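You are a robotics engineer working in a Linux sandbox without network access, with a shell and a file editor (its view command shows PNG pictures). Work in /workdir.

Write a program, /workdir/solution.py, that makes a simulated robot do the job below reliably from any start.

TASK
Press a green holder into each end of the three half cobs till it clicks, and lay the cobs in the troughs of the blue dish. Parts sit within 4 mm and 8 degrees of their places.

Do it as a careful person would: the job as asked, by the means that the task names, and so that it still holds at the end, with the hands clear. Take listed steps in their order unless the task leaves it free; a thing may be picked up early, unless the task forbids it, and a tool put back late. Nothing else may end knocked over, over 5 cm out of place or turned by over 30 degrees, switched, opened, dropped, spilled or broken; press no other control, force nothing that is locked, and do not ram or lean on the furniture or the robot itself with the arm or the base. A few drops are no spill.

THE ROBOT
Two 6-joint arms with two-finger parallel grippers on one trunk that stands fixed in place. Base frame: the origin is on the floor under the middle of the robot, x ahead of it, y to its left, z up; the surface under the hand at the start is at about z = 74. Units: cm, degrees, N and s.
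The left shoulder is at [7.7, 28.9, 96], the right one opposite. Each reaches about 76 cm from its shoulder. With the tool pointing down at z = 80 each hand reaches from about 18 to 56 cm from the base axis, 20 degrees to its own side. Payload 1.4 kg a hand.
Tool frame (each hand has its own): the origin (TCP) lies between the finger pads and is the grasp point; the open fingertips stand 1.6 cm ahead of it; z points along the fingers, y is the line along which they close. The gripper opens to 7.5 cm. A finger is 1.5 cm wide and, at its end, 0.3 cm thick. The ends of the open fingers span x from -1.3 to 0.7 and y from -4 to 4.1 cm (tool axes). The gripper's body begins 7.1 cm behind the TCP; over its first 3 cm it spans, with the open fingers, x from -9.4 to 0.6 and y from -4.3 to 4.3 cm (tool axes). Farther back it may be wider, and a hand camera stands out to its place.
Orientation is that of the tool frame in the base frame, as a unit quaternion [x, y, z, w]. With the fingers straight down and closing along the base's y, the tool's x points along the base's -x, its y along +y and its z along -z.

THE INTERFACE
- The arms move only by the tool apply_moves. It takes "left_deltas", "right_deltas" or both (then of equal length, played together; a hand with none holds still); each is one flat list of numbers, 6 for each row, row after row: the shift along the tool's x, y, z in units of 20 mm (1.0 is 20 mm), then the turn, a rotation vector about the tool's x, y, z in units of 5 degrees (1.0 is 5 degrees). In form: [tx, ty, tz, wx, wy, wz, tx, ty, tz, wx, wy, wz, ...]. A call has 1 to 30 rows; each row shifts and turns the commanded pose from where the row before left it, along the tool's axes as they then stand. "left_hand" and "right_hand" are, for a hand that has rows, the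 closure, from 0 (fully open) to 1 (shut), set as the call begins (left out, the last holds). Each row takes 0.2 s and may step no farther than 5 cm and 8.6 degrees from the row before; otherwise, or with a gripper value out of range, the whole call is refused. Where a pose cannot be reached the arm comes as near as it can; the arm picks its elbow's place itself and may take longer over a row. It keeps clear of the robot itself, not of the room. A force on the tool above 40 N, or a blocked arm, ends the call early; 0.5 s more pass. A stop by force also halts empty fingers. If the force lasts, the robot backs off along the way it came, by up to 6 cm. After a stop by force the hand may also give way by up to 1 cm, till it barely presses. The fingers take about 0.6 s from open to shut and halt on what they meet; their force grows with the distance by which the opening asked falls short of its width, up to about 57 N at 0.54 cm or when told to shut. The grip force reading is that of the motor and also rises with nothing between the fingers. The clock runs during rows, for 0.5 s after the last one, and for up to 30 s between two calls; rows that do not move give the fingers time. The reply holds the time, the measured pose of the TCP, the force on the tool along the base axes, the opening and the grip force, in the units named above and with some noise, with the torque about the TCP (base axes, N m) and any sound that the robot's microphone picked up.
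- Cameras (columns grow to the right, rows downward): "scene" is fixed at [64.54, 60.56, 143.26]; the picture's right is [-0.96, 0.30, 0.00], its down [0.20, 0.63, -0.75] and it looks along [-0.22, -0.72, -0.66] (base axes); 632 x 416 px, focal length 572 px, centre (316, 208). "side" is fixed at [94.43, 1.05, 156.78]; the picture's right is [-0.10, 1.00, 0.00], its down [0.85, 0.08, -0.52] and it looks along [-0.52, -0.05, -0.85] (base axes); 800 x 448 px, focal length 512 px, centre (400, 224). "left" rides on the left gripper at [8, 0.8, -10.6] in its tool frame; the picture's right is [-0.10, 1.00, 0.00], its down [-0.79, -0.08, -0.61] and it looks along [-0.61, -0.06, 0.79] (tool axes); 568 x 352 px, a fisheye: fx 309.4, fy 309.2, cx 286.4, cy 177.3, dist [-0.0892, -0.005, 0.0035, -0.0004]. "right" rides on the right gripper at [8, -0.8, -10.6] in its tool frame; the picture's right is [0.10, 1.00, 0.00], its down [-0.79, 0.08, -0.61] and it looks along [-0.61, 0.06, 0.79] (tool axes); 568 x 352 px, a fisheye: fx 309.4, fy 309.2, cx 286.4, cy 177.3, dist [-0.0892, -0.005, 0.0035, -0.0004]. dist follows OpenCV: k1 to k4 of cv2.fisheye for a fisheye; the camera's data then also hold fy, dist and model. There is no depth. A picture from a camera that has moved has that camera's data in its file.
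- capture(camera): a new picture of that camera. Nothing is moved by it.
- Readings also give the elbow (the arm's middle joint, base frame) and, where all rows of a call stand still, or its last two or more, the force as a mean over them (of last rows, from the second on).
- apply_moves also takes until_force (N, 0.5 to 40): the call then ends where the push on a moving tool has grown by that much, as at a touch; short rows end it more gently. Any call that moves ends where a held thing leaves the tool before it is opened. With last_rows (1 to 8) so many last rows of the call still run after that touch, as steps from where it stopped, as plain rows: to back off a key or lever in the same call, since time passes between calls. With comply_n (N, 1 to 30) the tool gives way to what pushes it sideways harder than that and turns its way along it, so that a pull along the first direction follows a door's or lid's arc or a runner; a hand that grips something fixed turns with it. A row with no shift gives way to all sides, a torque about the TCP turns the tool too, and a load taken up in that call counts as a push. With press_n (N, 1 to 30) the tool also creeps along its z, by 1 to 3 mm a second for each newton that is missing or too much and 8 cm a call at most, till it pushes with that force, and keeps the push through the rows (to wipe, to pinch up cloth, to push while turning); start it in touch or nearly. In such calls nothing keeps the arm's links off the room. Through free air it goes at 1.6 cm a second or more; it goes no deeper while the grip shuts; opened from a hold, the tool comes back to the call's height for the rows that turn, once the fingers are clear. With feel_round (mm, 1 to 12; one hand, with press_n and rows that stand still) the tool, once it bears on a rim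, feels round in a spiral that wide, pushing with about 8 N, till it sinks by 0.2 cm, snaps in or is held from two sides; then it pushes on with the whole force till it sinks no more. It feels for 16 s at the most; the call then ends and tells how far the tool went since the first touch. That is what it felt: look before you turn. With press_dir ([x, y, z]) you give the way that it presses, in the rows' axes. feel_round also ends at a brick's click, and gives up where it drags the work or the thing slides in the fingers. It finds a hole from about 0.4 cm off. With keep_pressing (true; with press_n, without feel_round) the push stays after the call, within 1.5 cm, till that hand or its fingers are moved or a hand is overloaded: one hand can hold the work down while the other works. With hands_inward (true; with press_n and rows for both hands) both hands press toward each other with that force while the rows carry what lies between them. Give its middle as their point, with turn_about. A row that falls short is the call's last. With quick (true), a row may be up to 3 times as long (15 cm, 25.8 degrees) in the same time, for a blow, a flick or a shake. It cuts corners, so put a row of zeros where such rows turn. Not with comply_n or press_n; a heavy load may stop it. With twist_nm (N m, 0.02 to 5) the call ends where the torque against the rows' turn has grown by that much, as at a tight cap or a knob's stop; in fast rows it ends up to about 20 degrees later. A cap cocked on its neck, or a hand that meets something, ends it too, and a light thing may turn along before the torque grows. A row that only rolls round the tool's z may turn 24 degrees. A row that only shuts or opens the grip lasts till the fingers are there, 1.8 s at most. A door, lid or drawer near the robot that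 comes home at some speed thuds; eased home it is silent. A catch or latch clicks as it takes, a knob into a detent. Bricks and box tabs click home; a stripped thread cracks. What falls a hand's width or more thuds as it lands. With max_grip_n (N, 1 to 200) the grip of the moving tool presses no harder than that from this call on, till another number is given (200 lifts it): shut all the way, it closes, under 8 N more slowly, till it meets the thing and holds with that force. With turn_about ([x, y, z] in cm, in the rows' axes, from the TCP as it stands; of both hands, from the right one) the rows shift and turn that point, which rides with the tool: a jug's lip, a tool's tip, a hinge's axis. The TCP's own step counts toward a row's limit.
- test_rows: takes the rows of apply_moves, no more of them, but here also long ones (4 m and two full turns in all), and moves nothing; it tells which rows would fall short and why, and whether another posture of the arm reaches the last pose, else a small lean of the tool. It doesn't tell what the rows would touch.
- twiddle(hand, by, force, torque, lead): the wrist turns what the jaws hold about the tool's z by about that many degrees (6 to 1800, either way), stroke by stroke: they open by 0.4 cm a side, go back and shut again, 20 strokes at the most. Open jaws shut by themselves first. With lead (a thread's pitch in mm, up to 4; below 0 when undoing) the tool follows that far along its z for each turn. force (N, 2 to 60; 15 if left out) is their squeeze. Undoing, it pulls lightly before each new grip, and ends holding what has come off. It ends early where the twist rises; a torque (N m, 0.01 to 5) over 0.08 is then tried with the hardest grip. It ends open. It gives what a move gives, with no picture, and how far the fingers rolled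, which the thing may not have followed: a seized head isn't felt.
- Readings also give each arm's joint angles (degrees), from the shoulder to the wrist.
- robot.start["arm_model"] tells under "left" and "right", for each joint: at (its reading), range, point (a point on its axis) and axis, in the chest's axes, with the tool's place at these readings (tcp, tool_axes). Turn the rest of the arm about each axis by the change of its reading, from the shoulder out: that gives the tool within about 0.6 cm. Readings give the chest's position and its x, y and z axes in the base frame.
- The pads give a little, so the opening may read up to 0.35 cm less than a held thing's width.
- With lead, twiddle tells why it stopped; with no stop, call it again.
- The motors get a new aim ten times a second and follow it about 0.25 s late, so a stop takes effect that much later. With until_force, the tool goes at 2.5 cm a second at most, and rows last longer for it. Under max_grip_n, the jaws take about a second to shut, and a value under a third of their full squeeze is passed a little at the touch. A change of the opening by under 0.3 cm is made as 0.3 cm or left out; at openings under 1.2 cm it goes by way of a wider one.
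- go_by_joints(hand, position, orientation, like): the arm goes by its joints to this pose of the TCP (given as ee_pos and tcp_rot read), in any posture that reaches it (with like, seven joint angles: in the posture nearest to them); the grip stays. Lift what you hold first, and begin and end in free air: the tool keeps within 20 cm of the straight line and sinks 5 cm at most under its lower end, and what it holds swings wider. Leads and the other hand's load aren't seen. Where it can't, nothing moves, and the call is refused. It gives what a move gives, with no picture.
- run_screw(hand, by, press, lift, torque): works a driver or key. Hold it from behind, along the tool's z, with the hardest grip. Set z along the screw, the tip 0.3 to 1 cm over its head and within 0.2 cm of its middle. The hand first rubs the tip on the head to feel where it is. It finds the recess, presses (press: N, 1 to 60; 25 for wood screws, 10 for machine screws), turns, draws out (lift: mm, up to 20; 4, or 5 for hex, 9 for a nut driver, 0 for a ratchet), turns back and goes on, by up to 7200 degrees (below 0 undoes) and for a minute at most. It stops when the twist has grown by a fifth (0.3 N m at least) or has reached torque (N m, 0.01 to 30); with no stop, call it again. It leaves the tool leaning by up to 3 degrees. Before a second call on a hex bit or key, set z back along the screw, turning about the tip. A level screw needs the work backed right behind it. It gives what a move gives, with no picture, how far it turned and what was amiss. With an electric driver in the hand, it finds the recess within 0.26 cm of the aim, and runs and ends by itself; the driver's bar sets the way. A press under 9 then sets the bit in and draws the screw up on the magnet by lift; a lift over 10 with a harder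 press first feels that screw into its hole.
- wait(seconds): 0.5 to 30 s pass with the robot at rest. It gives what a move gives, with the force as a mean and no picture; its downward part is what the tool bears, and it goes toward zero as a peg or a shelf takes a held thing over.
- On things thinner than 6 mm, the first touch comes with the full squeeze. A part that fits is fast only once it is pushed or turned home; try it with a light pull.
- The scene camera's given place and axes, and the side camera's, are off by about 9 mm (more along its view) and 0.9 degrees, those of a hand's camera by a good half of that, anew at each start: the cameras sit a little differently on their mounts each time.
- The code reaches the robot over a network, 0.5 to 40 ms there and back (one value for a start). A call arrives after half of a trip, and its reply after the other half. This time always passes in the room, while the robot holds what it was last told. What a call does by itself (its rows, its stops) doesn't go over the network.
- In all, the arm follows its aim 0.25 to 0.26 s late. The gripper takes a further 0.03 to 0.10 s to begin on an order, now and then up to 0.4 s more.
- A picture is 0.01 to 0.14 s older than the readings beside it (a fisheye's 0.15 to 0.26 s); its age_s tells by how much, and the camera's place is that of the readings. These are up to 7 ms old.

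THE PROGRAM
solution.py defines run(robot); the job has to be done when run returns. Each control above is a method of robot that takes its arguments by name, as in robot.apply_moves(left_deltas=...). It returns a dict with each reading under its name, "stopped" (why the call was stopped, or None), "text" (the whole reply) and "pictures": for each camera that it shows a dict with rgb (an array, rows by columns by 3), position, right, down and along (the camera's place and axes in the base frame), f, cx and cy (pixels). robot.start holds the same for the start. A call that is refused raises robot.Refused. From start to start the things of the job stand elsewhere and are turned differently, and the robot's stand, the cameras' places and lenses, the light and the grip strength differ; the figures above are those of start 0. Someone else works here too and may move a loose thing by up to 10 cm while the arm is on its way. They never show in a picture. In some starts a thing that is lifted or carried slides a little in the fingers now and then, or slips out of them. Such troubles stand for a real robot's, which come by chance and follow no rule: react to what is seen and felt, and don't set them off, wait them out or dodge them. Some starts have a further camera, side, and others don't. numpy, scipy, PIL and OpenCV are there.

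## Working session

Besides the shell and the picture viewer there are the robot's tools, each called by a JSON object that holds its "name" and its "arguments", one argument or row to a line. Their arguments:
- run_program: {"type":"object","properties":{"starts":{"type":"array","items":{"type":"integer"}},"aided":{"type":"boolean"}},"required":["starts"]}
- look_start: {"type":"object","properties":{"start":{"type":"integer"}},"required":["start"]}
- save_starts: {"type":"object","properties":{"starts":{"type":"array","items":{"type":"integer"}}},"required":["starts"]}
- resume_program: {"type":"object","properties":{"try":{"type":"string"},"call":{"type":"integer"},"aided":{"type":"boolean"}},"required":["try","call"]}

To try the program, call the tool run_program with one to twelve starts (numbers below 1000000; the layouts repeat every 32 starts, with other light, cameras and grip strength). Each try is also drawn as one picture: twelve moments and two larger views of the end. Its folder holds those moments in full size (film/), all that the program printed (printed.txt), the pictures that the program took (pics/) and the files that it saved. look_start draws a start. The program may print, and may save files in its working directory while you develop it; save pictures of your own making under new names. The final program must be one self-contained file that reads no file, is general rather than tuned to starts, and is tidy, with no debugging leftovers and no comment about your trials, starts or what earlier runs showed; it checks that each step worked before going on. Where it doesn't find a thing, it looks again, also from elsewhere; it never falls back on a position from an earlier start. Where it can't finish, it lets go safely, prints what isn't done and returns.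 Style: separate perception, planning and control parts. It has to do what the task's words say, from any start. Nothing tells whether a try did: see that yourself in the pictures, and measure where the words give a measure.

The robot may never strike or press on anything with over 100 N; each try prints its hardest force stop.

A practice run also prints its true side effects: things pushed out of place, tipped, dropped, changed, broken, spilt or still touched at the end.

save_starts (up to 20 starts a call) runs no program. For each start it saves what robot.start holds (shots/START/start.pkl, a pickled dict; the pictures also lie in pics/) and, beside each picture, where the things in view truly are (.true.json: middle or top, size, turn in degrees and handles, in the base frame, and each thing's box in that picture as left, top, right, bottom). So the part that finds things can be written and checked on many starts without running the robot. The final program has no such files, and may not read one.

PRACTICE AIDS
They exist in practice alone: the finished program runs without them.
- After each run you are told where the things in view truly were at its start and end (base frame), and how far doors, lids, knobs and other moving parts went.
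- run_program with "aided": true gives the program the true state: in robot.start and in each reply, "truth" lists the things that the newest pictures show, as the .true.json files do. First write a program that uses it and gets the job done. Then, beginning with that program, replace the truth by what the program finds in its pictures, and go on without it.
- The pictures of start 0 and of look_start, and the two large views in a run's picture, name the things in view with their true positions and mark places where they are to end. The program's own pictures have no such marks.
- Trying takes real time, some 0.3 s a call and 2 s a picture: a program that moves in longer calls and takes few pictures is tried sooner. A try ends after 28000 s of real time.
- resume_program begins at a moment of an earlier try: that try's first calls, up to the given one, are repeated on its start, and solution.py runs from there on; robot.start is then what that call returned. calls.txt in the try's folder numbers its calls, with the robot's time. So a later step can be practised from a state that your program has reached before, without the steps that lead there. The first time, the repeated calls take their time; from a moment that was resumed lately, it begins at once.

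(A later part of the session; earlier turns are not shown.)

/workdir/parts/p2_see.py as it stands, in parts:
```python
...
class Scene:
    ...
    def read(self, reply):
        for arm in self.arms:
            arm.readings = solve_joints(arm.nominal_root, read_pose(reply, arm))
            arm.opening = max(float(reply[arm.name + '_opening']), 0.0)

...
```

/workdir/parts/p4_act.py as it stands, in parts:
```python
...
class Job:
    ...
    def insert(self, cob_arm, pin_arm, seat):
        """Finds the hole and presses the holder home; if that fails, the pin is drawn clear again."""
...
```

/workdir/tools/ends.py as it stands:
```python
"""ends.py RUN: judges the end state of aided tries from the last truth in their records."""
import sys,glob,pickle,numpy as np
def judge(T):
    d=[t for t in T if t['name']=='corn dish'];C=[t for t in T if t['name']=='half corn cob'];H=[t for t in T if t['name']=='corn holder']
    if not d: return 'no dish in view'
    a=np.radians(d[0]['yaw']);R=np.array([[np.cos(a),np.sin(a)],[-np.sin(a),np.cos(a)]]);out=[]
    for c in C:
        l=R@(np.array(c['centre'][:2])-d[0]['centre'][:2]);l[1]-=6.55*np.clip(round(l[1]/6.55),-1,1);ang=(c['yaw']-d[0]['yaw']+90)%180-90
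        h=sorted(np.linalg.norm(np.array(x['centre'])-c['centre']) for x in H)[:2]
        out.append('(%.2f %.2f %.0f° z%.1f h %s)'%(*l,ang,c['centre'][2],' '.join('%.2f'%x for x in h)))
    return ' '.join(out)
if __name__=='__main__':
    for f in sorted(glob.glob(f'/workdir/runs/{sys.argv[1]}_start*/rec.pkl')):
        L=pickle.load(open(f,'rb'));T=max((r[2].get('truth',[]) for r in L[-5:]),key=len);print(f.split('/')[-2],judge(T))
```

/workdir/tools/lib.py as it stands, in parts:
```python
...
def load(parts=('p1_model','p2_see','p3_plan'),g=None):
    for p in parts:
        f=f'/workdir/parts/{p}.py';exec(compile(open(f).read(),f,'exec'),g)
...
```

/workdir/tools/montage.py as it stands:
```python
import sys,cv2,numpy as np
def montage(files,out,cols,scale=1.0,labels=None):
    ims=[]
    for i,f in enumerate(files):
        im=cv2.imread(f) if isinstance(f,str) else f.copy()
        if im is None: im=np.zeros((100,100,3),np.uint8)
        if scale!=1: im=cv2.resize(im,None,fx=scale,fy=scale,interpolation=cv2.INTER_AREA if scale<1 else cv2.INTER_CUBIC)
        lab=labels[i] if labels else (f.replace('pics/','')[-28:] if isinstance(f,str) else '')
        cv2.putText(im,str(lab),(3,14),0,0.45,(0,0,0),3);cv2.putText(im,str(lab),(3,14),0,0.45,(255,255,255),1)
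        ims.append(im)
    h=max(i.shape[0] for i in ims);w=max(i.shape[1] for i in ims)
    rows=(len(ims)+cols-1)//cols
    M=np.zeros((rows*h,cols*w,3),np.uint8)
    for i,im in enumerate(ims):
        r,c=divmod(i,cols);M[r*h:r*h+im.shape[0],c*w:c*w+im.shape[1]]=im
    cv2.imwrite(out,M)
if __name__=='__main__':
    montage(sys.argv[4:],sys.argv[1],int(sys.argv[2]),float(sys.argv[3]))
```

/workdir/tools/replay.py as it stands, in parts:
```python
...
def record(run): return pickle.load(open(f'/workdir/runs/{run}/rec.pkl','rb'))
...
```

{"name": "run_program", "arguments": {
  "starts": [27,29,30,36,39,53,45,79],
  "aided": true
}}

```text
start 27: the program ran to its end; ended at 709 s after 440 calls; force stops 0; side effects: none; picture: runs/024_start27/film.png
truly, at the start (base frame, cm): corn dish middle [57.3, 1.6, 75.0], turned -144.0 degrees; half corn cob middle [56.5, 23.7, 76.2], turned -48.0 degrees; half corn cob middle [43.7, 12.3, 76.2], turned -150.0 degrees; half corn cob middle [32.0, -4.6, 76.2], turned -159.0 degrees; corn holder middle [70.9, 14.9, 74.9], turned -140.0 degrees; corn holder middle [63.2, 12.0, 74.9], turned -45.0 degrees; corn holder middle [65.3, 17.1, 74.9], turned 180.0 degrees; corn holder middle [51.8, -12.6, 74.9], turned -46.0 degrees; corn holder middle [37.8, -20.6, 74.9], turned 54.0 degrees; corn holder middle [43.2, -6.4, 74.9], turned 85.0 degrees; crooked bamboo piece middle [23.1, -16.9, 75.0], turned -45.0 degrees; zigzag bamboo piece middle [31.3, -26.4, 75.0], turned -133.0 degrees; tee bamboo piece middle [20.5, -28.7, 75.0], turned -47.0 degrees; hooked bamboo piece middle [14.0, -20.4, 75.0], turned -131.0 degrees; thick bamboo piece middle [28.6, -36.8, 75.0], turned 41.0 degrees; iron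 frame middle [14.5, -44.2, 74.9], turned -135.0 degrees
truly, at the end (base frame, cm): corn dish middle [57.3, 1.6, 75.0], turned -144.0 degrees; half corn cob middle [57.2, 1.6, 77.0], turned 36.0 degrees; half corn cob middle [61.1, -3.8, 76.9], turned -144.0 degrees; half corn cob middle [53.6, 6.9, 77.0], turned -144.0 degrees; corn holder middle [62.3, 5.2, 76.9], turned 126.0 degrees; corn holder middle [48.6, 3.3, 77.0], turned 126.0 degrees; corn holder middle [56.1, -7.4, 76.9], turned -54.0 degrees; corn holder middle [58.7, 10.5, 77.0], turned -54.0 degrees; corn holder middle [52.2, -2.0, 76.9], turned -55.0 degrees; corn holder middle [66.1, -0.1, 76.9], turned 126.0 degrees; zigzag bamboo piece middle [31.3, -26.4, 75.0], turned -133.0 degrees; thick bamboo piece middle [28.6, -36.8, 75.0], turned 41.0 degrees; tee bamboo piece middle [20.5, -28.7, 75.0], turned -47.0 degrees; crooked bamboo piece middle [23.1, -16.9, 75.0], turned -45.0 degrees; hooked bamboo piece middle [14.0, -20.4, 75.0], turned -131.0 degrees; leaflet middle [30.2, -59.9, 87.3], turned -135.0 degrees
cpu 42 snaps 6 ['Done.']

start 29: the program ran to its end; ended at 735 s after 447 calls; force stops 0; side effects: none; picture: runs/024_start29/film.png
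truly, at the start (base frame, cm): corn dish middle [54.9, -3.3, 75.0], turned -138.0 degrees; half corn cob middle [52.0, 20.3, 76.2], turned 66.0 degrees; half corn cob middle [42.3, 8.1, 76.2], turned -118.0 degrees; half corn cob middle [25.2, -6.3, 76.2], turned -90.0 degrees; corn holder middle [58.2, 13.3, 74.9], turned -145.0 degrees; corn holder middle [60.5, 6.3, 74.9], turned -47.0 degrees; corn holder middle [70.9, 7.0, 74.9], turned -121.0 degrees; corn holder middle [45.8, -14.4, 74.9], turned -27.0 degrees; corn holder middle [34.0, -14.7, 74.9], turned 15.0 degrees; corn holder middle [42.4, -20.1, 74.9], turned 61.0 degrees; zigzag bamboo piece middle [27.8, -29.9, 75.0], turned -133.0 degrees; crooked bamboo piece middle [19.6, -20.4, 75.0], turned -45.0 degrees; tee bamboo piece middle [17.0, -32.2, 75.0], turned -47.0 degrees; thick bamboo piece middle [25.1, -40.4, 75.0], turned 41.0 degrees; leaflet middle [69.1, -21.0, 87.3], turned -135.0 degrees; iron frame middle [11.0, -47.7, 74.9], turned -135.0 degrees
truly, at the end (base frame, cm): corn dish middle [54.9, -3.3, 75.0], turned -138.0 degrees; half corn cob middle [50.3, 1.6, 77.0], turned 42.0 degrees; half corn cob middle [59.3, -8.2, 76.9], turned -138.0 degrees; half corn cob middle [54.9, -3.3, 76.9], turned -137.0 degrees; corn holder middle [63.9, -4.0, 76.9], turned -47.0 degrees; corn holder middle [54.7, -12.4, 76.9], turned -48.0 degrees; corn holder middle [59.5, 0.9, 76.9], turned 132.0 degrees; corn holder middle [45.7, -2.6, 77.0], turned 132.0 degrees; corn holder middle [50.3, -7.5, 76.9], turned -48.0 degrees; corn holder middle [54.9, 5.8, 77.0], turned -48.0 degrees; zigzag bamboo piece middle [27.8, -29.9, 75.0], turned -133.0 degrees; thick bamboo piece middle [25.1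, -40.4, 75.0], turned 41.0 degrees; crooked bamboo piece middle [19.6, -20.4, 75.0], turned -45.0 degrees; tee bamboo piece middle [17.0, -32.2, 75.0], turned -47.0 degrees; hooked bamboo piece middle [10.5, -23.9, 75.0], turned -131.0 degrees; iron frame middle [11.0, -47.7, 74.9], turned -135.0 degrees
cpu 42 snaps 6 ['Done.']

start 30: the program ran to its end; ended at 694 s after 431 calls; force stops 0; side effects: none; picture: runs/024_start30/film.png
truly, at the start (base frame, cm): corn dish middle [51.3, -3.0, 75.0], turned -133.0 degrees; half corn cob middle [51.8, 18.4, 76.2], turned -112.0 degrees; half corn cob middle [34.6, 5.6, 76.2], turned -141.0 degrees; half corn cob middle [26.1, -9.1, 76.2], turned -55.0 degrees; corn holder middle [61.5, 16.8, 74.9], turned -128.0 degrees; corn holder middle [58.8, 9.5, 74.9], turned -47.0 degrees; corn holder middle [65.7, 6.6, 74.9], turned -158.0 degrees; corn holder middle [43.1, -13.7, 74.9], turned 22.0 degrees; corn holder middle [36.9, -10.9, 74.9], turned 56.0 degrees; corn holder middle [42.9, -26.9, 74.9], turned 53.0 degrees; crooked bamboo piece middle [19.6, -20.4, 75.0], turned -45.0 degrees; zigzag bamboo piece middle [27.8, -29.9, 75.0], turned -133.0 degrees; hooked bamboo piece middle [10.5, -23.9, 75.0], turned -131.0 degrees; tee bamboo piece middle [17.0, -32.2, 75.0], turned -47.0 degrees; thick bamboo piece middle [25.1, -40.4, 75.0], turned 41.0 degrees; leaflet middle [69.4, -19.8, 87.3], turned -135.0 degrees
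truly, at the end (base frame, cm): corn dish middle [51.3, -3.0, 75.0], turned -133.0 degrees; half corn cob middle [51.3, -3.0, 76.9], turned -133.0 degrees; half corn cob middle [56.1, -7.4, 76.9], turned -133.0 degrees; half corn cob middle [46.6, 1.4, 77.0], turned -133.0 degrees; corn holder middle [47.1, -7.5, 76.9], turned -43.0 degrees; corn holder middle [51.9, -12.0, 76.9], turned -43.0 degrees; corn holder middle [60.4, -2.9, 76.9], turned 137.0 degrees; corn holder middle [50.9, 6.0, 76.9], turned -43.0 degrees; corn holder middle [55.6, 1.6, 76.9], turned -43.0 degrees; corn holder middle [42.3, -3.1, 76.9], turned 137.0 degrees; zigzag bamboo piece middle [27.8, -29.9, 75.0], turned -133.0 degrees; thick bamboo piece middle [25.1, -40.4, 75.0], turned 41.0 degrees; tee bamboo piece middle [17.0, -32.2, 75.0], turned -47.0 degrees; crooked bamboo piece middle [19.6, -20.4, 75.0], turned -45.0 degrees; hooked bamboo piece middle [10.5, -23.9, 75.0], turned -131.0 degrees; iron frame middle [11.0, -47.7, 74.9], turned -135.0 degrees
cpu 39 snaps 6 ['Done.']

start 36: the program ran to its end; ended at 731 s after 456 calls; force stops 0; side effects: none; picture: runs/024_start36/film.png
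truly, at the start (base frame, cm): corn dish middle [54.1, -2.0, 75.0], turned -136.0 degrees; half corn cob middle [57.1, 21.9, 76.2], turned -178.0 degrees; half corn cob middle [43.0, 10.9, 76.2], turned -141.0 degrees; half corn cob middle [26.0, -9.6, 76.2], turned 129.0 degrees; corn holder middle [68.5, 14.3, 74.9], turned -124.0 degrees; corn holder middle [64.5, 9.1, 74.9], turned -53.0 degrees; corn holder middle [72.1, 6.6, 74.9], turned -139.0 degrees; corn holder middle [37.5, -10.8, 74.9], turned -21.0 degrees; corn holder middle [37.6, -22.4, 74.9], turned 43.0 degrees; corn holder middle [47.0, -19.0, 74.9], turned 74.0 degrees; crooked bamboo piece middle [19.6, -20.4, 75.0], turned -45.0 degrees; zigzag bamboo piece middle [27.8, -29.9, 75.0], turned -133.0 degrees; tee bamboo piece middle [17.0, -32.2, 75.0], turned -47.0 degrees; thick bamboo piece middle [25.1, -40.4, 75.0], turned 41.0 degrees; leaflet middle [67.5, -21.4, 87.3], turned -137.0 degrees
truly, at the end (base frame, cm): corn dish middle [54.1, -2.0, 75.0], turned -136.0 degrees; half corn cob middle [49.5, 2.7, 76.9], turned -136.0 degrees; half corn cob middle [58.5, -6.9, 76.9], turned -136.0 degrees; half corn cob middle [54.3, -2.0, 77.0], turned 44.0 degrees; corn holder middle [45.0, -1.7, 76.9], turned 134.0 degrees; corn holder middle [54.1, -11.2, 76.9], turned -46.0 degrees; corn holder middle [63.0, -2.5, 76.9], turned -46.0 degrees; corn holder middle [49.9, -6.3, 76.9], turned -46.0 degrees; corn holder middle [58.8, 2.4, 77.0], turned -46.0 degrees; corn holder middle [53.9, 7.0, 76.9], turned -46.0 degrees; zigzag bamboo piece middle [27.8, -29.9, 75.0], turned -133.0 degrees; thick bamboo piece middle [25.1, -40.4, 75.0], turned 41.0 degrees; crooked bamboo piece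 middle [19.6, -20.4, 75.0], turned -45.0 degrees; tee bamboo piece middle [17.0, -32.2, 75.0], turned -47.0 degrees; leaflet middle [67.5, -21.4, 87.3], turned -137.0 degrees; leaflet middle [26.6, -63.4, 87.3], turned -135.0 degrees
cpu 46 snaps 6 ['Trouble: stopped in row 4 (left hand): the held thing left the tool; t', 'Done.']

start 39: the program ran to its end; ended at 686 s after 426 calls; force stops 0; side effects: none; picture: runs/024_start39/film.png
truly, at the start (base frame, cm): corn dish middle [53.3, -1.4, 75.0], turned -126.0 degrees; half corn cob middle [56.1, 24.7, 76.2], turned 39.0 degrees; half corn cob middle [37.3, 8.0, 76.2], turned -126.0 degrees; half corn cob middle [28.7, -4.8, 76.2], turned -94.0 degrees; corn holder middle [63.4, 14.4, 74.9], turned -93.0 degrees; corn holder middle [62.1, 7.0, 74.9], turned -60.0 degrees; corn holder middle [68.2, 9.8, 74.9], turned -133.0 degrees; corn holder middle [37.5, -10.9, 74.9], turned -13.0 degrees; corn holder middle [47.2, -14.5, 74.9], turned 1.0 degrees; corn holder middle [37.5, -22.7, 74.9], turned 78.0 degrees; crooked bamboo piece middle [19.6, -20.4, 75.0], turned -45.0 degrees; zigzag bamboo piece middle [27.8, -29.9, 75.0], turned -133.0 degrees; tee bamboo piece middle [17.0, -32.2, 75.0], turned -47.0 degrees; thick bamboo piece middle [25.1, -40.4, 75.0], turned 41.0 degrees; leaflet middle [66.3, -22.3, 87.3], turned -134.0 degrees
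truly, at the end (base frame, cm): corn dish middle [53.3, -1.4, 75.0], turned -126.0 degrees; half corn cob middle [48.1, 2.5, 77.0], turned 54.0 degrees; half corn cob middle [58.6, -5.3, 76.9], turned -126.0 degrees; half corn cob middle [53.3, -1.5, 76.9], turned -127.0 degrees; corn holder middle [49.6, -6.5, 76.9], turned -37.0 degrees; corn holder middle [57.0, 3.5, 76.9], turned 143.0 degrees; corn holder middle [44.5, -2.5, 77.0], turned 144.0 degrees; corn holder middle [55.0, -10.3, 76.9], turned -36.0 degrees; corn holder middle [51.8, 7.5, 76.9], turned -36.0 degrees; corn holder middle [62.3, -0.3, 76.9], turned -36.0 degrees; zigzag bamboo piece middle [27.8, -29.9, 75.0], turned -133.0 degrees; thick bamboo piece middle [25.1, -40.4, 75.0], turned 41.0 degrees; crooked bamboo piece middle [19.6, -20.4, 75.0], turned -45.0 degrees; tee bamboo piece middle [17.0, -32.2, 75.0], turned -47.0 degrees; leaflet middle [26.6, -63.4, 87.3], turned -135.0 degrees; iron frame middle [11.0, -47.7, 74.9], turned -135.0 degrees
cpu 33 snaps 6 ['Done.']

start 53: the program ran to its end; ended at 734 s after 472 calls; force stops 0; side effects: none; picture: runs/024_start53/film.png
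truly, at the start (base frame, cm): corn dish middle [51.6, -3.7, 75.0], turned -133.0 degrees; half corn cob middle [55.4, 21.2, 76.2], turned 6.0 degrees; half corn cob middle [38.4, 6.5, 76.2], turned -135.0 degrees; half corn cob middle [28.6, -6.1, 76.2], turned -136.0 degrees; corn holder middle [69.5, 13.8, 74.9], turned -112.0 degrees; corn holder middle [57.7, 8.7, 74.9], turned -41.0 degrees; corn holder middle [65.1, 4.0, 74.9], turned -156.0 degrees; corn holder middle [47.7, -16.2, 74.9], turned -34.0 degrees; corn holder middle [35.4, -11.4, 74.9], turned 17.0 degrees; corn holder middle [39.1, -18.8, 74.9], turned 29.0 degrees; crooked bamboo piece middle [19.6, -20.4, 75.0], turned -45.0 degrees; zigzag bamboo piece middle [27.8, -29.9, 75.0], turned -133.0 degrees; tee bamboo piece middle [17.0, -32.2, 75.0], turned -47.0 degrees; hooked bamboo piece middle [10.5, -23.9, 75.0], turned -131.0 degrees; thick bamboo piece middle [25.1, -40.4, 75.0], turned 41.0 degrees
truly, at the end (base frame, cm): corn dish middle [51.6, -3.7, 75.0], turned -133.0 degrees; half corn cob middle [46.9, 0.9, 76.9], turned 47.0 degrees; half corn cob middle [56.5, -8.2, 76.9], turned -133.0 degrees; half corn cob middle [51.6, -3.6, 77.0], turned -133.0 degrees; corn holder middle [55.9, 0.9, 76.9], turned 137.0 degrees; corn holder middle [52.3, -12.7, 76.9], turned -43.0 degrees; corn holder middle [42.7, -3.6, 76.9], turned 137.0 degrees; corn holder middle [51.2, 5.5, 76.9], turned -43.0 degrees; corn holder middle [60.8, -3.6, 76.9], turned 137.0 degrees; corn holder middle [47.3, -8.1, 76.9], turned -43.0 degrees; zigzag bamboo piece middle [27.8, -29.9, 75.0], turned -133.0 degrees; thick bamboo piece middle [25.1, -40.4, 75.0], turned 41.0 degrees; tee bamboo piece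 middle [17.0, -32.2, 75.0], turned -47.0 degrees; crooked bamboo piece middle [19.6, -20.4, 75.0], turned -45.0 degrees; hooked bamboo piece middle [10.5, -23.9, 75.0], turned -131.0 degrees; leaflet middle [26.6, -63.4, 87.3], turned -135.0 degrees
cpu 37 snaps 6 ['Trouble: something is in the way of the left hand', 'Done.']

start 45: the program ran to its end; ended at 766 s after 439 calls; force stops 0; side effects: none; picture: runs/024_start45/film.png
truly, at the start (base frame, cm): corn dish middle [38.0, 39.7, 75.0], turned -92.0 degrees; half corn cob middle [24.4, 60.1, 76.2], turned 179.0 degrees; half corn cob middle [21.4, 48.3, 76.2], turned -73.0 degrees; half corn cob middle [25.5, 24.1, 76.2], turned 73.0 degrees; corn holder middle [36.4, 63.1, 74.9], turned -41.0 degrees; corn holder middle [38.8, 53.5, 74.9], turned -53.0 degrees; corn holder middle [49.2, 62.3, 74.9], turned -123.0 degrees; corn holder middle [39.5, 26.5, 74.9], turned 25.0 degrees; corn holder middle [40.1, 12.9, 74.9], turned 57.0 degrees; corn holder middle [46.9, 23.7, 74.9], turned 76.0 degrees; crooked bamboo piece middle [28.3, 4.4, 75.0], turned 0.0 degrees; hooked bamboo piece middle [24.3, -4.5, 75.0], turned -86.0 degrees; tee bamboo piece middle [34.8, -5.8, 75.0], turned -2.0 degrees; zigzag bamboo piece middle [40.8, 3.5, 75.0], turned -88.0 degrees; long bamboo piece middle [27.1, -14.8, 75.0], turned -87.0 degrees; thick bamboo piece middle [46.3, -5.8, 75.0], turned 86.0 degrees
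truly, at the end (base frame, cm): corn dish middle [38.0, 39.7, 75.0], turned -92.0 degrees; half corn cob middle [37.9, 39.7, 76.9], turned -92.0 degrees; half corn cob middle [31.5, 40.0, 77.0], turned -92.0 degrees; half corn cob middle [44.6, 39.4, 76.9], turned -92.0 degrees; corn holder middle [31.3, 33.8, 76.9], turned 178.0 degrees; corn holder middle [37.7, 33.5, 76.9], turned 178.0 degrees; corn holder middle [31.7, 46.2, 76.9], turned -2.0 degrees; corn holder middle [44.4, 33.2, 76.9], turned 178.0 degrees; corn holder middle [44.7, 45.6, 76.9], turned -2.0 degrees; corn holder middle [38.1, 45.9, 76.9], turned 178.0 degrees; stepped bamboo piece middle [33.8, -36.2, 75.0], turned -93.0 degrees; square bamboo piece middle [26.0, -28.2, 75.0], turned -82.0 degrees; iron frame middle [41.5, -21.0, 74.9], turned -90.0 degrees; notched bamboo piece middle [45.8, -36.2, 75.0], turned 3.0 degrees; long bamboo piece middle [27.1, -14.8, 75.0], turned -87.0 degrees; leaflet middle [61.7, 33.7, 87.3], turned -91.0 degrees
cpu 45 snaps 6 ['Done.']

start 79: the program ran to its end; ended at 998 s after 618 calls; force stops 0; side effects: none; picture: runs/024_start79/film.png
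truly, at the start (base frame, cm): corn dish middle [59.2, -6.0, 75.0], turned -133.0 degrees; half corn cob middle [60.4, 19.6, 76.2], turned -141.0 degrees; half corn cob middle [49.4, 8.8, 76.2], turned -150.0 degrees; half corn cob middle [33.0, -11.2, 76.2], turned -179.0 degrees; corn holder middle [73.2, 11.7, 74.9], turned -86.0 degrees; corn holder middle [66.0, 9.5, 74.9], turned -38.0 degrees; corn holder middle [72.9, -0.3, 74.9], turned -130.0 degrees; corn holder middle [42.3, -8.1, 74.9], turned -33.0 degrees; corn holder middle [42.8, -18.9, 74.9], turned 34.0 degrees; corn holder middle [53.4, -22.8, 74.9], turned 57.0 degrees; crooked bamboo piece middle [26.7, -20.4, 75.0], turned -45.0 degrees; zigzag bamboo piece middle [34.9, -29.9, 75.0], turned -133.0 degrees; hooked bamboo piece middle [17.5, -23.9, 75.0], turned -131.0 degrees; tee bamboo piece middle [24.0, -32.2, 75.0], turned -47.0 degrees; thick bamboo piece middle [32.2, -40.4, 75.0], turned 41.0 degrees; long bamboo piece middle [12.2, -33.2, 75.0], turned -132.0 degrees
truly, at the end (base frame, cm): corn dish middle [59.2, -5.9, 75.0], turned -133.0 degrees; half corn cob middle [37.1, -9.6, 76.3], turned -105.0 degrees; half corn cob middle [63.9, -10.6, 77.0], turned -133.0 degrees; half corn cob middle [54.3, -1.6, 76.9], turned -133.0 degrees; corn holder middle [82.7, 8.3, 74.9], turned -99.0 degrees; corn holder middle [50.1, -6.2, 76.9], turned -43.0 degrees; corn holder middle [58.5, 2.9, 76.9], turned -43.0 degrees; corn holder middle [59.7, -15.2, 77.0], turned -43.0 degrees; corn holder middle [68.2, -6.1, 77.0], turned -43.0 degrees; corn holder middle [38.8, -3.6, 76.2], turned -15.0 degrees; zigzag bamboo piece middle [34.9, -29.9, 75.0], turned -133.0 degrees; tee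 bamboo piece middle [24.0, -32.2, 75.0], turned -47.0 degrees; thick bamboo piece middle [32.2, -40.4, 75.0], turned 41.0 degrees; crooked bamboo piece middle [26.7, -20.4, 75.0], turned -45.0 degrees; hooked bamboo piece middle [17.5, -23.9, 75.0], turned -131.0 degrees; long bamboo piece middle [12.2, -33.2, 75.0], turned -132.0 degrees
cpu 144 snaps 5 ['Trouble: stopped in row 2 (left hand): the held thing left the tool; t', 'Trouble: stopped in row 5 (left hand): the held thing left the tool; t', 'Not done: a cob has 1 of its 2 holders and lies 18.2 cm off a trough']
```

```bash
cd /workdir && python3 tools/ends.py 024; cut -c1-190 runs/024_start79/log.txt | grep -v "push\|held [0-9]" | head -64; echo; grep -B5 -A6 "Trouble" runs/024_start53/log.txt | cut -c1-170; grep -B5 -A3 "Trouble" runs/024_start36/log.txt | cut -c1-170
```

```text
024_start27 (0.08 -0.06 0° z77.0 h 6.16 6.24) (0.10 0.05 0° z76.9 h 6.16 6.22) (-0.12 0.09 0° z77.0 h 6.16 6.24)
024_start29 (0.14 -0.17 0° z77.0 h 6.23 6.23) (0.01 0.04 0° z76.9 h 6.23 6.23) (0.00 0.00 1° z76.9 h 6.23 6.23)
024_start30 (0.00 0.00 0° z76.9 h 6.16 6.30) (-0.06 -0.04 0° z76.9 h 6.22 6.23) (-0.01 0.11 0° z77.0 h 6.22 6.30)
024_start36 (0.04 -0.03 0° z76.9 h 6.15 6.29) (0.24 0.03 0° z76.9 h 6.15 6.29) (-0.14 0.14 0° z77.0 h 6.15 6.29)
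024_start39 (-0.10 0.05 0° z77.0 h 6.16 6.22) (0.04 0.03 0° z76.9 h 6.16 6.22) (0.08 0.06 -1° z76.9 h 6.22 6.22)
024_start45 (0.00 -0.10 0° z76.9 h 6.20 6.20) (-0.07 0.04 0° z77.0 h 6.20 6.20) (0.07 0.06 0° z76.9 h 6.20 6.20)
024_start53 (-0.16 -0.02 0° z76.9 h 6.16 6.30) (-0.05 0.10 0° z76.9 h 6.16 6.30) (-0.07 -0.07 0° z77.0 h 6.22 6.22)
024_start79 (17.78 -7.09 28° z76.3 h 6.24 13.45) (0.23 0.09 0° z77.0 h 6.22 6.23) (0.20 0.03 0° z76.9 h 6.16 6.23)
1 t0 survey
   things d10[59. -5.] c11[ 33. -11.] c12[61. 20.] c13[50.  9.] h14[43. -8.]v2.4 h17[73. 11.]v1.2 missing ['holder', 'holder', 'holder', 'holder']
35 t53 hunt
   things d10[60. -5.] c11[ 33. -11.] c12[61. 20.] c13[50. 10.] h14[44. -8.]v2.9 h17[74. 12.]v1.4 h15[ 54. -21.]v0.3 h18[ 44. -18.]v0.3 h16[72. -0.]v0.6 h19[67. 10.]v0.6 missing []
45 t74 take L h19[67. 10.] slant-42/open3.6/sc-2.1
   lying 46 holder m0.95 v0.85  true-est [ 0.1  -0.94  0.  ] 
   attach [0.37 2.53] t-43.1
56 t93 carry L
   lying 64 holder m0.95 v1.05  true-est [-0.35 -0.73 -0.  ] 
65 t107 rake h16[72. -0.]
   lying 67 holder m1.00 v0.87  true-est [-0.34 -1.11  0.  ] 
   lying 76 holder m1.00 v0.99  true-est [-0.15 -1.08 -0.  ] 
77 t141 rake h16[69.  0.]
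   lying 80 holder m0.97 v1.06  true-est [ 0.58 -1.18 -0.  ] 
   lying 89 holder m0.98 v1.14  true-est [-0.18 -0.96 -0.  ] 
90 t181 rake h16[65.  4.]
   lying 93 holder m0.97 v1.22  true-est [ 0.03 -0.87 -0.  ] 
   lying 102 holder m0.96 v1.33  true-est [-0.25 -0.92  0.  ] 
103 t217 hunt
   things d10[60. -5.] c11[ 33. -10.] c12[61. 20.] c13[50. 10.] h14[43. -8.]v3.9 h17[74. 12.]v1.9 h15[ 54. -21.]v1.6 h16[59.  9.]v2.2 h19[42. -1.]v1.1 h18[ 44. -18.]v0.4 missing []
111 t226 take R h16[59.  9.] slant35/open2.7/sc-2.1
   lying 113 holder m0.84 v2.15  true-est [-0.31 -0.91 -0.03] 
   attach [-0.48  2.01] t35.3
119 t245 carry R
   lying 126 holder m1.00 v2.17  true-est [-0.39 -0.76 -0.  ] 
127 t257 rake h17[74. 12.]
   lying 129 holder m0.87 v2.24  true-est [ 0.4  -0.72  0.01] 
   lying 138 holder m0.98 v2.33  true-est [ 0.17 -1.02 -0.  ] 
139 t288 rake h17[69. 13.]
   lying 141 holder m0.94 v2.57  true-est [ 0.49 -0.95 -0.  ] 
   lying 150 holder m0.98 v2.67  true-est [-0.25 -0.83 -0.  ] 
151 t310 hunt
   things c11[ 33. -11.] c12[61. 20.] c13[50. 10.] h14[43. -8.]v4.6 h17[66. 14.]v3.1 h15[ 54. -21.]v2.7 h16[36. -4.]v2.7 h19[42. -1.]v1.1 h18[ 44. -18.]v1.3 d10[59. -5.] missing []
155 t310 rake h17[66. 14.]
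   lying 157 holder m0.94 v3.18  true-est [ 0.06 -0.46 -0.  ] 
   lying 166 holder m0.94 v3.32  true-est [-0.22 -0.85  0.  ] 
167 t341 hunt
   things c11[ 33. -11.] c12[61. 20.] c13[50. 10.] h14[43. -8.]v5.2 h17[62. 14.]v3.9 h15[ 54. -21.]v3.5 h16[36. -4.]v3.6 h19[42. -1.]v1.5 h18[ 44. -18.]v1.8 d10[59. -5.] missing []
171 t341 take R c11[ 33. -11.] slant22/open6.6/sc3.2
   lying 172 cob m0.99   true-est [-0.33 -0.67 -0.04] 
   attach [-0.32  0.78] t21.9
182 t358 take L h19[42. -1.] slant13/open4.0/sc2.5
   lying 184 holder m1.00 v1.54  true-est [-0.26 -0.67 -0.03] 
   attach [-0.47  1.03] t13.1
192 t376 press R L
   ! 212 heard: snap
217 t416 take L h16[36. -4.] slant20/open4.0/sc3.2
   lying 219 holder m1.00 v4.00  true-est [-0.53 -0.71 -0.01] 
   attach [-0.29  1.21] t20.1
229 t434 press R L
   ! 251 heard: snap
256 t480 lay R
   lying 261 dish m0.92   true-est [-0.25 -0.69 -0.05] 
   lying 270 cob m1.00   true-est [-0.27 -0.7  -0.1 ] misfit 0.13 1.7
271 t498 take R h14[43. -8.] slant0/open3.6/sc3.0
   lying 272 holder m0.98 v6.80  true-est [-0.24 -0.68  0.01] 
   attach [-0.18  0.94] t-0.1
279 t512 carry R
   lying 286 holder m0.98 v6.81  true-est [-0.39 -0.59 -0.  ] 
287 t525 take L h17[62. 14.] slant0/open2.7/sc-0.4
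   lying 288 holder m1.00 v4.10  true-est [-0.21 -0.82 -0.02] 
   settle 290 6 [-0.03  0.05 -0.2 ] [ 0.1  0.1 -0.3  0.2  0.3  0.2]
   attach [0.03 1.5 ] t-0.0
300 t545 carry L

   push 0:-1.02(-0.0,0.5) 0:-0.73(0.0,0.3) 0:-0.48(-0.1,0.4) 0:-0.04(0.1,0.1) 0:0.11(-0.0,-0.1) 0:0.16(0.0,-0.1) 0:0.17(-0.0,-0.1) 2:0.71 4:1.32(-0.1,0.1) 6:1.60 8:1.61 1
427 t686 lay L
   held 430 cob m0.80 w4.44 [-0.11  1.21] t14.8  true-est [ 0.01  0.2  -0.1 ] hole
   lying 433 dish m0.91   true-est [-0.09  0.1  -0.04] 
   settle 435 8 [ 0.4  -0.23  0.32] [0. 0. 0. 0. 0. 0.]
Trouble: something is in the way of the left hand
443 t708 recover
447 t708 lay L
   held 448 cob m0.81 w4.44 [-0.13  1.24] t14.6  true-est [0.19 0.14 0.28] hole
   lying 451 dish m0.91   true-est [-0.01  0.11 -0.05] 
   settle 453 7 [ 0.13 -0.09  0.17] [-0.2 -0.9  1.3 -1.1 -0.  -0.3]
   lying 466 cob m0.98   true-est [ 0.01  0.18 -0.17] misfit 0.09 1.9
46 t84 carry L
   lying 54 holder m0.95 v3.29  true-est [-0.42  0.1  -0.  ] 
55 t100 take L h19[68. 13.] slant12/open3.6/sc-1.3
   lying 56 holder m1.00 v0.89  true-est [-0.5   0.03 -0.  ] 
   ! 63 stopped in row 4 (left hand): the held thing left the tool; the commanded pose is now the measured one
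Trouble: stopped in row 4 (left hand): the held thing left the tool; the commanded pose is now the measured one
64 t117 recover
69 t119 hunt
   things d10[55. -2.] c11[43. 11.] c12[ 26. -10.] c13[58. 22.] h14[ 39. -11.]v4.7 h15[ 39. -22.]v2.1 h16[ 48. -18.]v1.8 h17[36.  1.]v3.8 h18[72.  6.]v2.3 h19[69. 13.]v0.
```

```bash
cd /workdir && cut -c1-220 runs/024_start79/log.txt | grep -v "push\|held [0-9]" | sed -n '65,140p' | grep -v "^   attach"
```

```text
   ! 301 heard: thud
   ! 301 stopped in row 2 (left hand): the held thing left the tool; the commanded pose is now the measured one
Trouble: stopped in row 2 (left hand): the held thing left the tool; the commanded pose is now the measured one
302 t550 recover
307 t552 hunt
   things c11[54. -1.] c12[61. 20.] c13[50. 10.] h14[42. -7.]v7.7 h15[ 54. -21.]v4.7 h18[ 44. -18.]v2.7 d10[59. -5.] h17[83.  8.]v0.3 missing []
319 t561 rake h17[83.  8.]
319 t561 take R h18[ 44. -18.] slant0/open3.6/sc3.1
   lying 320 holder m0.98 v2.95  true-est [-0.3  -0.65 -0.01] 
327 t572 carry R
   lying 335 holder m0.98 v3.04  true-est [-0.37 -0.5  -0.  ] 
336 t586 rake h17[83.  8.]
336 t586 take R c13[50. 10.] slant30/open6.6/sc3.2
   lying 338 cob m0.93   true-est [-0.11 -0.7  -0.04] 
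347 t604 take L h14[42. -7.] slant20/open4.0/sc3.2
   lying 349 holder m1.00 v8.00  true-est [-0.37 -0.53 -0.01] 
357 t623 press R L
   ! 378 heard: snap
383 t665 hunt
   things c11[55. -1.] c12[61. 20.] c13[49.  9.] h15[ 54. -21.]v5.1 h18[ 38. -15.]v3.2 d10[59. -5.] h17[83.  8.]v0.2 missing []
395 t680 take L h18[ 38. -15.] slant27/open4.0/sc3.2
   lying 397 holder m1.00 v3.25  true-est [-0.55 -0.47 -0.01] 
404 t696 press R L
   ! 427 heard: snap
432 t743 lay R
   lying 436 dish m0.88   true-est [-0.22 -0.59 -0.03] 
   lying 444 cob m0.99   true-est [-0.26 -0.62 -0.16] misfit 0.23 1.4
445 t757 rake h17[83.  8.]
445 t757 take R h15[ 54. -21.] slant-12/open3.6/sc2.6
   lying 446 holder m0.98 v5.47  true-est [-0.35 -0.72  0.  ] 
453 t769 carry R
   lying 461 holder m0.98 v5.51  true-est [-0.31 -0.58 -0.  ] 
462 t782 rake h17[83.  8.]
462 t782 rake h17[83.  8.]
462 t782 take L c12[61. 20.] slant40/open6.6/sc2.1
   lying 464 cob m1.00   true-est [ 0.09 -0.82 -0.04] 
472 t799 carry L
   ! 473 stopped in row 5 (left hand): the held thing left the tool; the commanded pose is now the measured one
Trouble: stopped in row 5 (left hand): the held thing left the tool; the commanded pose is now the measured one
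474 t805 recover
479 t807 hunt
   things c11[55. -1.] c13[ 64. -10.] h15[ 42. -11.]v6.0 d10[59. -5.] h17[83.  8.]v1.1 c12[57. 16.] missing []
483 t807 rake h17[83.  8.]
483 t807 rake h17[83.  8.]
483 t807 take L c12[57. 16.] slant40/open6.6/sc2.2
   lying 484 cob m1.00   true-est [ 0.   -0.8   0.05] 
491 t819 carry L
   lying 500 cob m1.00   true-est [-0.26 -0.53  0.05] 
501 t831 rake h17[83.  8.]
501 t831 rake h17[83.  8.]
501 t831 take R c12[47.  7.] slant22/open6.6/sc3.2
   lying 503 cob m1.00   true-est [-0.14 -0.61  0.05] 
511 t848 take L h15[ 42. -11.] slant27/open4.0/sc3.1
   lying 513 holder m1.00 v6.01  true-est [-0.38 -0.41 -0.01] 
520 t866 press R L
   ! 542 heard: snap
547 t912 hunt
   things c11[55. -1.] c13[ 64. -10.] h17[83.  8.]v1.6 c12[37. -9.] d10[59. -5.] missing []
553 t919 rake h17[83.  8.]
553 t919 set_aside R
553 t919 carry R
   lying 562 cob m1.00   true-est [-0.28 -0.51  0.05] 
563 t937 rake h17[83.  8.]
563 t937 rake h17[83.  8.]
563 t937 rake h17[83.  8.]
563 t937 rake h17[83.  8.]
563 t937 review
```

```bash
cd /workdir && cat > /tmp/v2.py <<'E'
import sys; sys.path.insert(0,'/workdir/tools')
from replay import *
from scipy.spatial.transform import Rotation as R
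def show(run,a,b,h):
    L=record(run);print(run)
    for n in range(a,b+1):
        nm,k,d=L[n]
        if nm=='capture': print(n,'capture',k['camera']);continue
        M=R.from_quat(d[h+'_tcp_rot']).as_matrix()
        print(n,'t%.1f'%d['time'],'rows',len(k.get(h+'_deltas',[]))//6,k.get(h+'_hand',''),'pos',np.array(d[h+'_ee_pos']),'z',M[:,2],'y',M[:,1],'w',d[h+'_opening'],'gf',d[h+'_finger_force'],'F',np.array(d[h+'_wrist_force']),(d['stopped'] or '')[:20])
show('024_start79',295,301,'left');show('024_start79',469,473,'left');show('024_start36',60,63,'left');show('023_start22',43,48,'left');show('023_start23',222,225,'left')
E
python3 /tmp/v2.py | cut -c1-175
```

```text
024_start79
295 t538.5 rows 3  pos [60.79 14.06 76.19] z [ 0.25 -0.09 -0.96] y [ 0.9  -0.34  0.27] w 2.69 gf 0.0 F [ 1.7 -1.  -1.2] 
296 t539.7 rows 3  pos [60.88 13.96 75.78] z [ 0.26 -0.09 -0.96] y [ 0.9  -0.34  0.27] w 2.69 gf 0.0 F [1.  0.7 0.3] 
297 t540.8 rows 3  pos [60.83 13.99 75.66] z [ 0.26 -0.09 -0.96] y [ 0.9  -0.34  0.27] w 2.69 gf 0.0 F [0.3 0.5 0.6] 
298 t542.5 rows 5 1.0 pos [60.86 14.03 75.67] z [ 0.26 -0.09 -0.96] y [ 0.9  -0.34  0.27] w 1.97 gf 57.9 F [ 0.  -0.1  0.5] 
299 t544.7 rows 8  pos [60.56 14.12 80.05] z [ 0.25 -0.09 -0.96] y [ 0.9  -0.35  0.26] w 1.97 gf 57.9 F [ 0.5  0.4 -0.8] 
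300 t548.0 rows 14  pos [60.56 14.11 80.07] z [ 0.25 -0.09 -0.96] y [ 0.9  -0.35  0.26] w 1.94 gf 58.1 F [ 0.7  1.1 -0.5] 
301 t550.5 rows 25  pos [58.98 12.58 81.97] z [ 0.24 -0.13 -0.96] y [ 0.9  -0.34  0.27] w 0.0 gf 44.7 F [ 0.8 -0.3  0. ] stopped in row 2 (le
024_start79
469 t797.0 rows 5 1.0 pos [59.78 19.94 75.6 ] z [ 0.43  0.43 -0.79] y [-0.62  0.78  0.09] w 4.45 gf 57.0 F [ 1.8 -0.6  1.2] 
470 t799.4 rows 9  pos [59.58 20.03 79.92] z [ 0.43  0.44 -0.79] y [-0.62  0.78  0.11] w 4.45 gf 58.3 F [-0.4 -0.5 -2.4] 
471 capture left
472 t803.0 rows 15  pos [59.59 20.03 79.95] z [ 0.43  0.44 -0.79] y [-0.62  0.78  0.1 ] w 4.45 gf 58.3 F [ 0.2  0.1 -2.2] 
473 t805.0 rows 9  pos [51.83 10.44 81.38] z [ 0.41  0.46 -0.79] y [-0.67  0.74  0.09] w 0.0 gf 42.2 F [0.5 0.1 1.2] stopped in row 5 (le
024_start36
60 t112.9 rows 3  pos [67.31 12.98 77.55] z [ 0.44 -0.06 -0.89] y [ 0.74 -0.54  0.4 ] w 3.63 gf 0.0 F [-1.6  0.8  0.3] 
61 t114.0 rows 3  pos [67.3  12.9  76.81] z [ 0.44 -0.06 -0.9 ] y [ 0.74 -0.54  0.4 ] w 3.64 gf 0.4 F [ 0.1 -1.   1.4] 
62 t115.1 rows 3  pos [67.32 12.98 76.79] z [ 0.44 -0.06 -0.9 ] y [ 0.74 -0.54  0.4 ] w 3.64 gf 0.2 F [-1.2  0.9  1.5] 
63 t116.8 rows 5 1.0 pos [68.12 12.61 77.98] z [ 0.47 -0.06 -0.88] y [ 0.73 -0.53  0.43] w 0.0 gf 37.3 F [ 8.2 -3.  -1.3] stopped in row 4 (le
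023_start22
43 t80.9 rows 7  pos [49.88 13.91 78.38] z [-0.02  0.02 -1.  ] y [ 0.96 -0.29 -0.02] w 3.6 gf 0.1 F [ 0.6 -0.4  0. ] 
44 t82.1 rows 3  pos [49.89 13.98 78.01] z [-0.02  0.02 -1.  ] y [ 0.96 -0.29 -0.03] w 3.6 gf 0.1 F [-1.   0.1  0. ] 
45 t83.2 rows 3  pos [49.97 13.97 77.32] z [-0.02  0.02 -1.  ] y [ 0.96 -0.29 -0.03] w 3.6 gf 0.2 F [ 0.4 -0.7  0.9] 
46 t84.4 rows 3  pos [49.82 13.99 77.12] z [-0.02  0.02 -1.  ] y [ 0.96 -0.29 -0.03] w 3.6 gf 0.0 F [ 0.7 -0.8  1.3] 
47 t86.2 rows 5 1.0 pos [49.95 13.95 77.62] z [-0.01  0.02 -1.  ] y [ 0.96 -0.29 -0.02] w 0.0 gf 38.9 F [0.4 0.7 1.3] 
48 t88.3 rows 8  pos [49.71 14.1  81.42] z [-0.03  0.02 -1.  ] y [ 0.96 -0.29 -0.03] w 0.0 gf 38.7 F [-0.5  0.  -0.7] 
023_start23
222 t423.4 rows 3  pos [58.99  6.67 76.91] z [ 0.51  0.01 -0.86] y [-0.4   0.89 -0.23] w 6.6 gf 0.1 F [0.2 0.5 0.6] 
223 t424.5 rows 3  pos [58.96  6.71 76.78] z [ 0.51  0.01 -0.86] y [-0.4   0.89 -0.22] w 6.6 gf 0.1 F [-1.4  0.8  0. ] 
224 t426.2 rows 5 1.0 pos [58.98  6.76 76.69] z [ 0.51  0.02 -0.86] y [-0.4   0.89 -0.22] w 4.46 gf 50.2 F [ 1.8 -0.9  0.9] 
225 t428.3 rows 8  pos [59.55  6.44 82.34] z [ 0.53  0.01 -0.85] y [-0.39  0.89 -0.24] w 0.0 gf 38.6 F [-5.2  3.2 -0.1] stopped in row 7 (le
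```

```bash
cd /workdir && grep -n "def holds" -A6 parts/p1_model.py; cat > /tmp/v3.py <<'E'
import glob,pickle,numpy as np,re
W=[]
for f in sorted(glob.glob('/workdir/runs/02*/log.txt')):
    T=open(f).read();L=None
    for m in re.finditer(r'(\d+) t\d+ take (\w) (\w)\d+\[.*?\] slant(\S+)/open(\S+)/sc(\S+)',T):
        L=L or pickle.load(open(f.replace('log.txt','rec.pkl'),'rb'));h={'L':'left','R':'right'}[m[2]]
        for n in range(int(m[1]),min(int(m[1])+25,len(L)-1)):
            if L[n][1].get(h+'_hand')==1.0:
                from scipy.spatial.transform import Rotation as R
                d=L[n][2];lean=np.degrees(np.arcsin(R.from_quat(d[h+'_tcp_rot']).as_matrix()[2,1]))
                W.append((m[3]=='h',abs(lean),d[h+'_opening'],d[h+'_ee_pos'][2]-L[n-1][2][h+'_ee_pos'][2],float(m[6])));break
W=np.array(W);np.set_printoptions(precision=2,suppress=True,linewidth=200)
for k in (1,0):
    for lo,hi in((0,7),(7,17),(17,40)):
        w=W[(W[:,0]==k)&(W[:,1]>=lo)&(W[:,1]<hi)]
        if len(w): print('holder' if k else 'cob',lo,hi,len(w),'width',np.sort(w[:,2])[[0,1,2,len(w)//2,-3,-2,-1]] if len(w)>6 else w[:,2],'rise',np.percentile(w[:,3],[0,50,90,98,100]))
E
python3 /tmp/v3.py; grep -n "_hand\|opening" tools/mock.py | head -30
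```

```text
310:    def holds(self):
311-        """Whether the fingers stand as wide as the load is."""
312-        return -.5 < self.opening - 2 * self.load.kind.half_size[Y] < .6
313-
314-    def slack(self, joints):
315-        """How far the tightest joint is from the end of its range; a nearly straight elbow has little to give."""
316-        angles = joints - self.zero.value
holder 0 7 307 width [0.   1.67 1.69 1.71 1.73 1.73 1.73] rise [-0.26 -0.03  0.02  0.05  0.5 ]
holder 7 17 25 width [1.68 1.7  1.7  1.73 1.87 1.89 1.97] rise [-0.17 -0.02  0.31  0.41  0.45]
holder 17 40 23 width [0.   1.66 1.67 1.7  1.77 1.77 1.81] rise [-0.15  0.44  0.61  1.11  1.19]
cob 0 7 123 width [4.44 4.44 4.44 4.46 4.48 4.48 4.48] rise [-0.23 -0.04  0.01  0.03  0.06]
cob 7 17 2 width [4.46 4.46] rise [-0.09 -0.05 -0.01 -0.    0.  ]
cob 17 40 2 width [4.48 4.46] rise [-0.18 -0.08 -0.01  0.01  0.01]
40:            T=link_frames(a.nominal_root,a.readings)[-1];d[n+'_ee_pos']=T[:3,3];d[n+'_tcp_rot']=Rotation.from_matrix(T[:3,:3]).as_quat();d[n+'_opening']=a.opening
61:                for sd in(-1,1): items.append((12,transform(s.tool(a)@shift(y=sd*a.opening/2)@np.diag([1.,sd,1,1]),FINGERTIP.outline),(20,20,20)))
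105:            if a.opening<.1 and not a.load:
127:        if not a.load and w<a.opening:
131:                if abs(l[0])<t.kind.half_size[0]+.3 and abs(l[2])<r+.3 and abs(L[1,3])<a.opening/2-r+.3 and w<2*r:
132:                    s.notes.append('%s%s%.2f'%(a.name[0].upper(),t.kind.name[0],abs(L[1,3])));Scene.attach(type('F',(),dict(filter=type('G',(),dict(loosen=lambda *a:0))))(),t,a);a.opening=4.47 if t.kind is COB else 1.68
133:        if not a.load: a.opening=w
141:            if not getattr(a,'drags',None) and a.opening>.1: [note(k.name,clearance(bl,[x for t in s.things if t.arm is None and t.kind is k for x in t.bodies()])) for k in(DISH,COB,HOLDER)]
147:            if n+'_hand' in k: assert 0<=k[n+'_hand']<=1;s.hand(s.arms[n],k[n+'_hand'])
157:                    s.drop(a);a.opening=0;s.physics()
```

```bash
cd /workdir && sed -n 92,124p tools/mock.py | cut -c1-260; sed -n 262,282p parts/p1_model.py
```

```text
            elif s.depth<9: s.depth=max(d,0)
            if lag>.5: s.notes.append('BLOCKED')
        else:
            s.F=0
            for a in A:
                s.pose_arm(a)
                if a.load:
                    l=inverse(s.dish.place())@s.place(a.load);low=TABLE+a.load.kind.half_size[2]+.75*(abs(l[0,3])<7 and abs(l[1,3])<11)
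                    for F in np.arange(.1,4,.1):
                        if s.place(a.load)[2,3]>low-.01: break
                        s.pose_arm(a,-F*UP)
        if len(K)==2: e,d,lat,ang=s.pin(K[COB],K[HOLDER]);s.near=-1<d<3 and lat<2
        for a in A:
            if a.opening<.1 and not a.load:
                for t in s.things:
                    if t.kind is HOLDER and t.arm is None:
                        tip=(s.tool(a)@shift(*TIP))[:3,3];g=clearance(balls_of(a.bodies(a.joints()-a.bend)[-4:]),t.bodies()[:1])
                        if g<.1 or (getattr(a,'drags',None) is t and tip[2]<TABLE+1.9):
                            if getattr(a,'drags',None) is t: t.pose.value=shift(*.9*(tip-a.was)[:2])@t.pose.value
                            a.drags=t;a.was=tip
                        elif getattr(a,'drags',None) is t: a.drags=None
        return out
    def drop(s,a):
        t=a.load;T=s.place(t);a.load=t.arm=None
        if s.depth>9 and t.kind is HOLDER:
            c=[b.load for b in s.arms.values() if b.load][0];c.holders[s.end]=mouth(s.end)@SEATED@rot(X,np.pi/2);s.things.remove(t)
        else:
            l=inverse(s.dish.place())@T;t.pose.value=shift(*T[:2,3],TABLE+t.kind.half_size[2])@rot(Z,heading(T))
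            if abs(l[0,3])<7 and abs(l[1,3])<11 and t.kind is COB: t.pose.value=s.dish.place()@shift(l[0,3])@min(TROUGHS,key=lambda u:abs(u[1,3]-l[1,3]))@rot(Z,np.pi*(l[0,0]<0))
            h=(T-t.pose.value)[2,3]
            if h>.6: s.notes.append('DROP%.1f'%h)
        s.depth=0;s.near=False
    def hand(s,a,c):

    def __init__(self, value, slot):
        self.value = value
        self.slot = slice(6 * slot, 6 * slot + 6)

    def changed(self, step):
        return self.value + step if self.value.ndim == 1 else self.value @ from_step(step)


class Arm:
    """What is known of one arm.  'Joints' are true angles, 'readings' those that its motors report."""

    def __init__(self, name, root, zero, play):
        self.name = name
        self.side = 1 if name == 'left' else -1
        self.nominal_root = shift(6, 30 * self.side, 96)
        self.root, self.zero, self.play = root, zero, play
        self.readings = np.zeros(6)
        self.opening = FULL_OPENING
        self.load = None
        self.links = [
```

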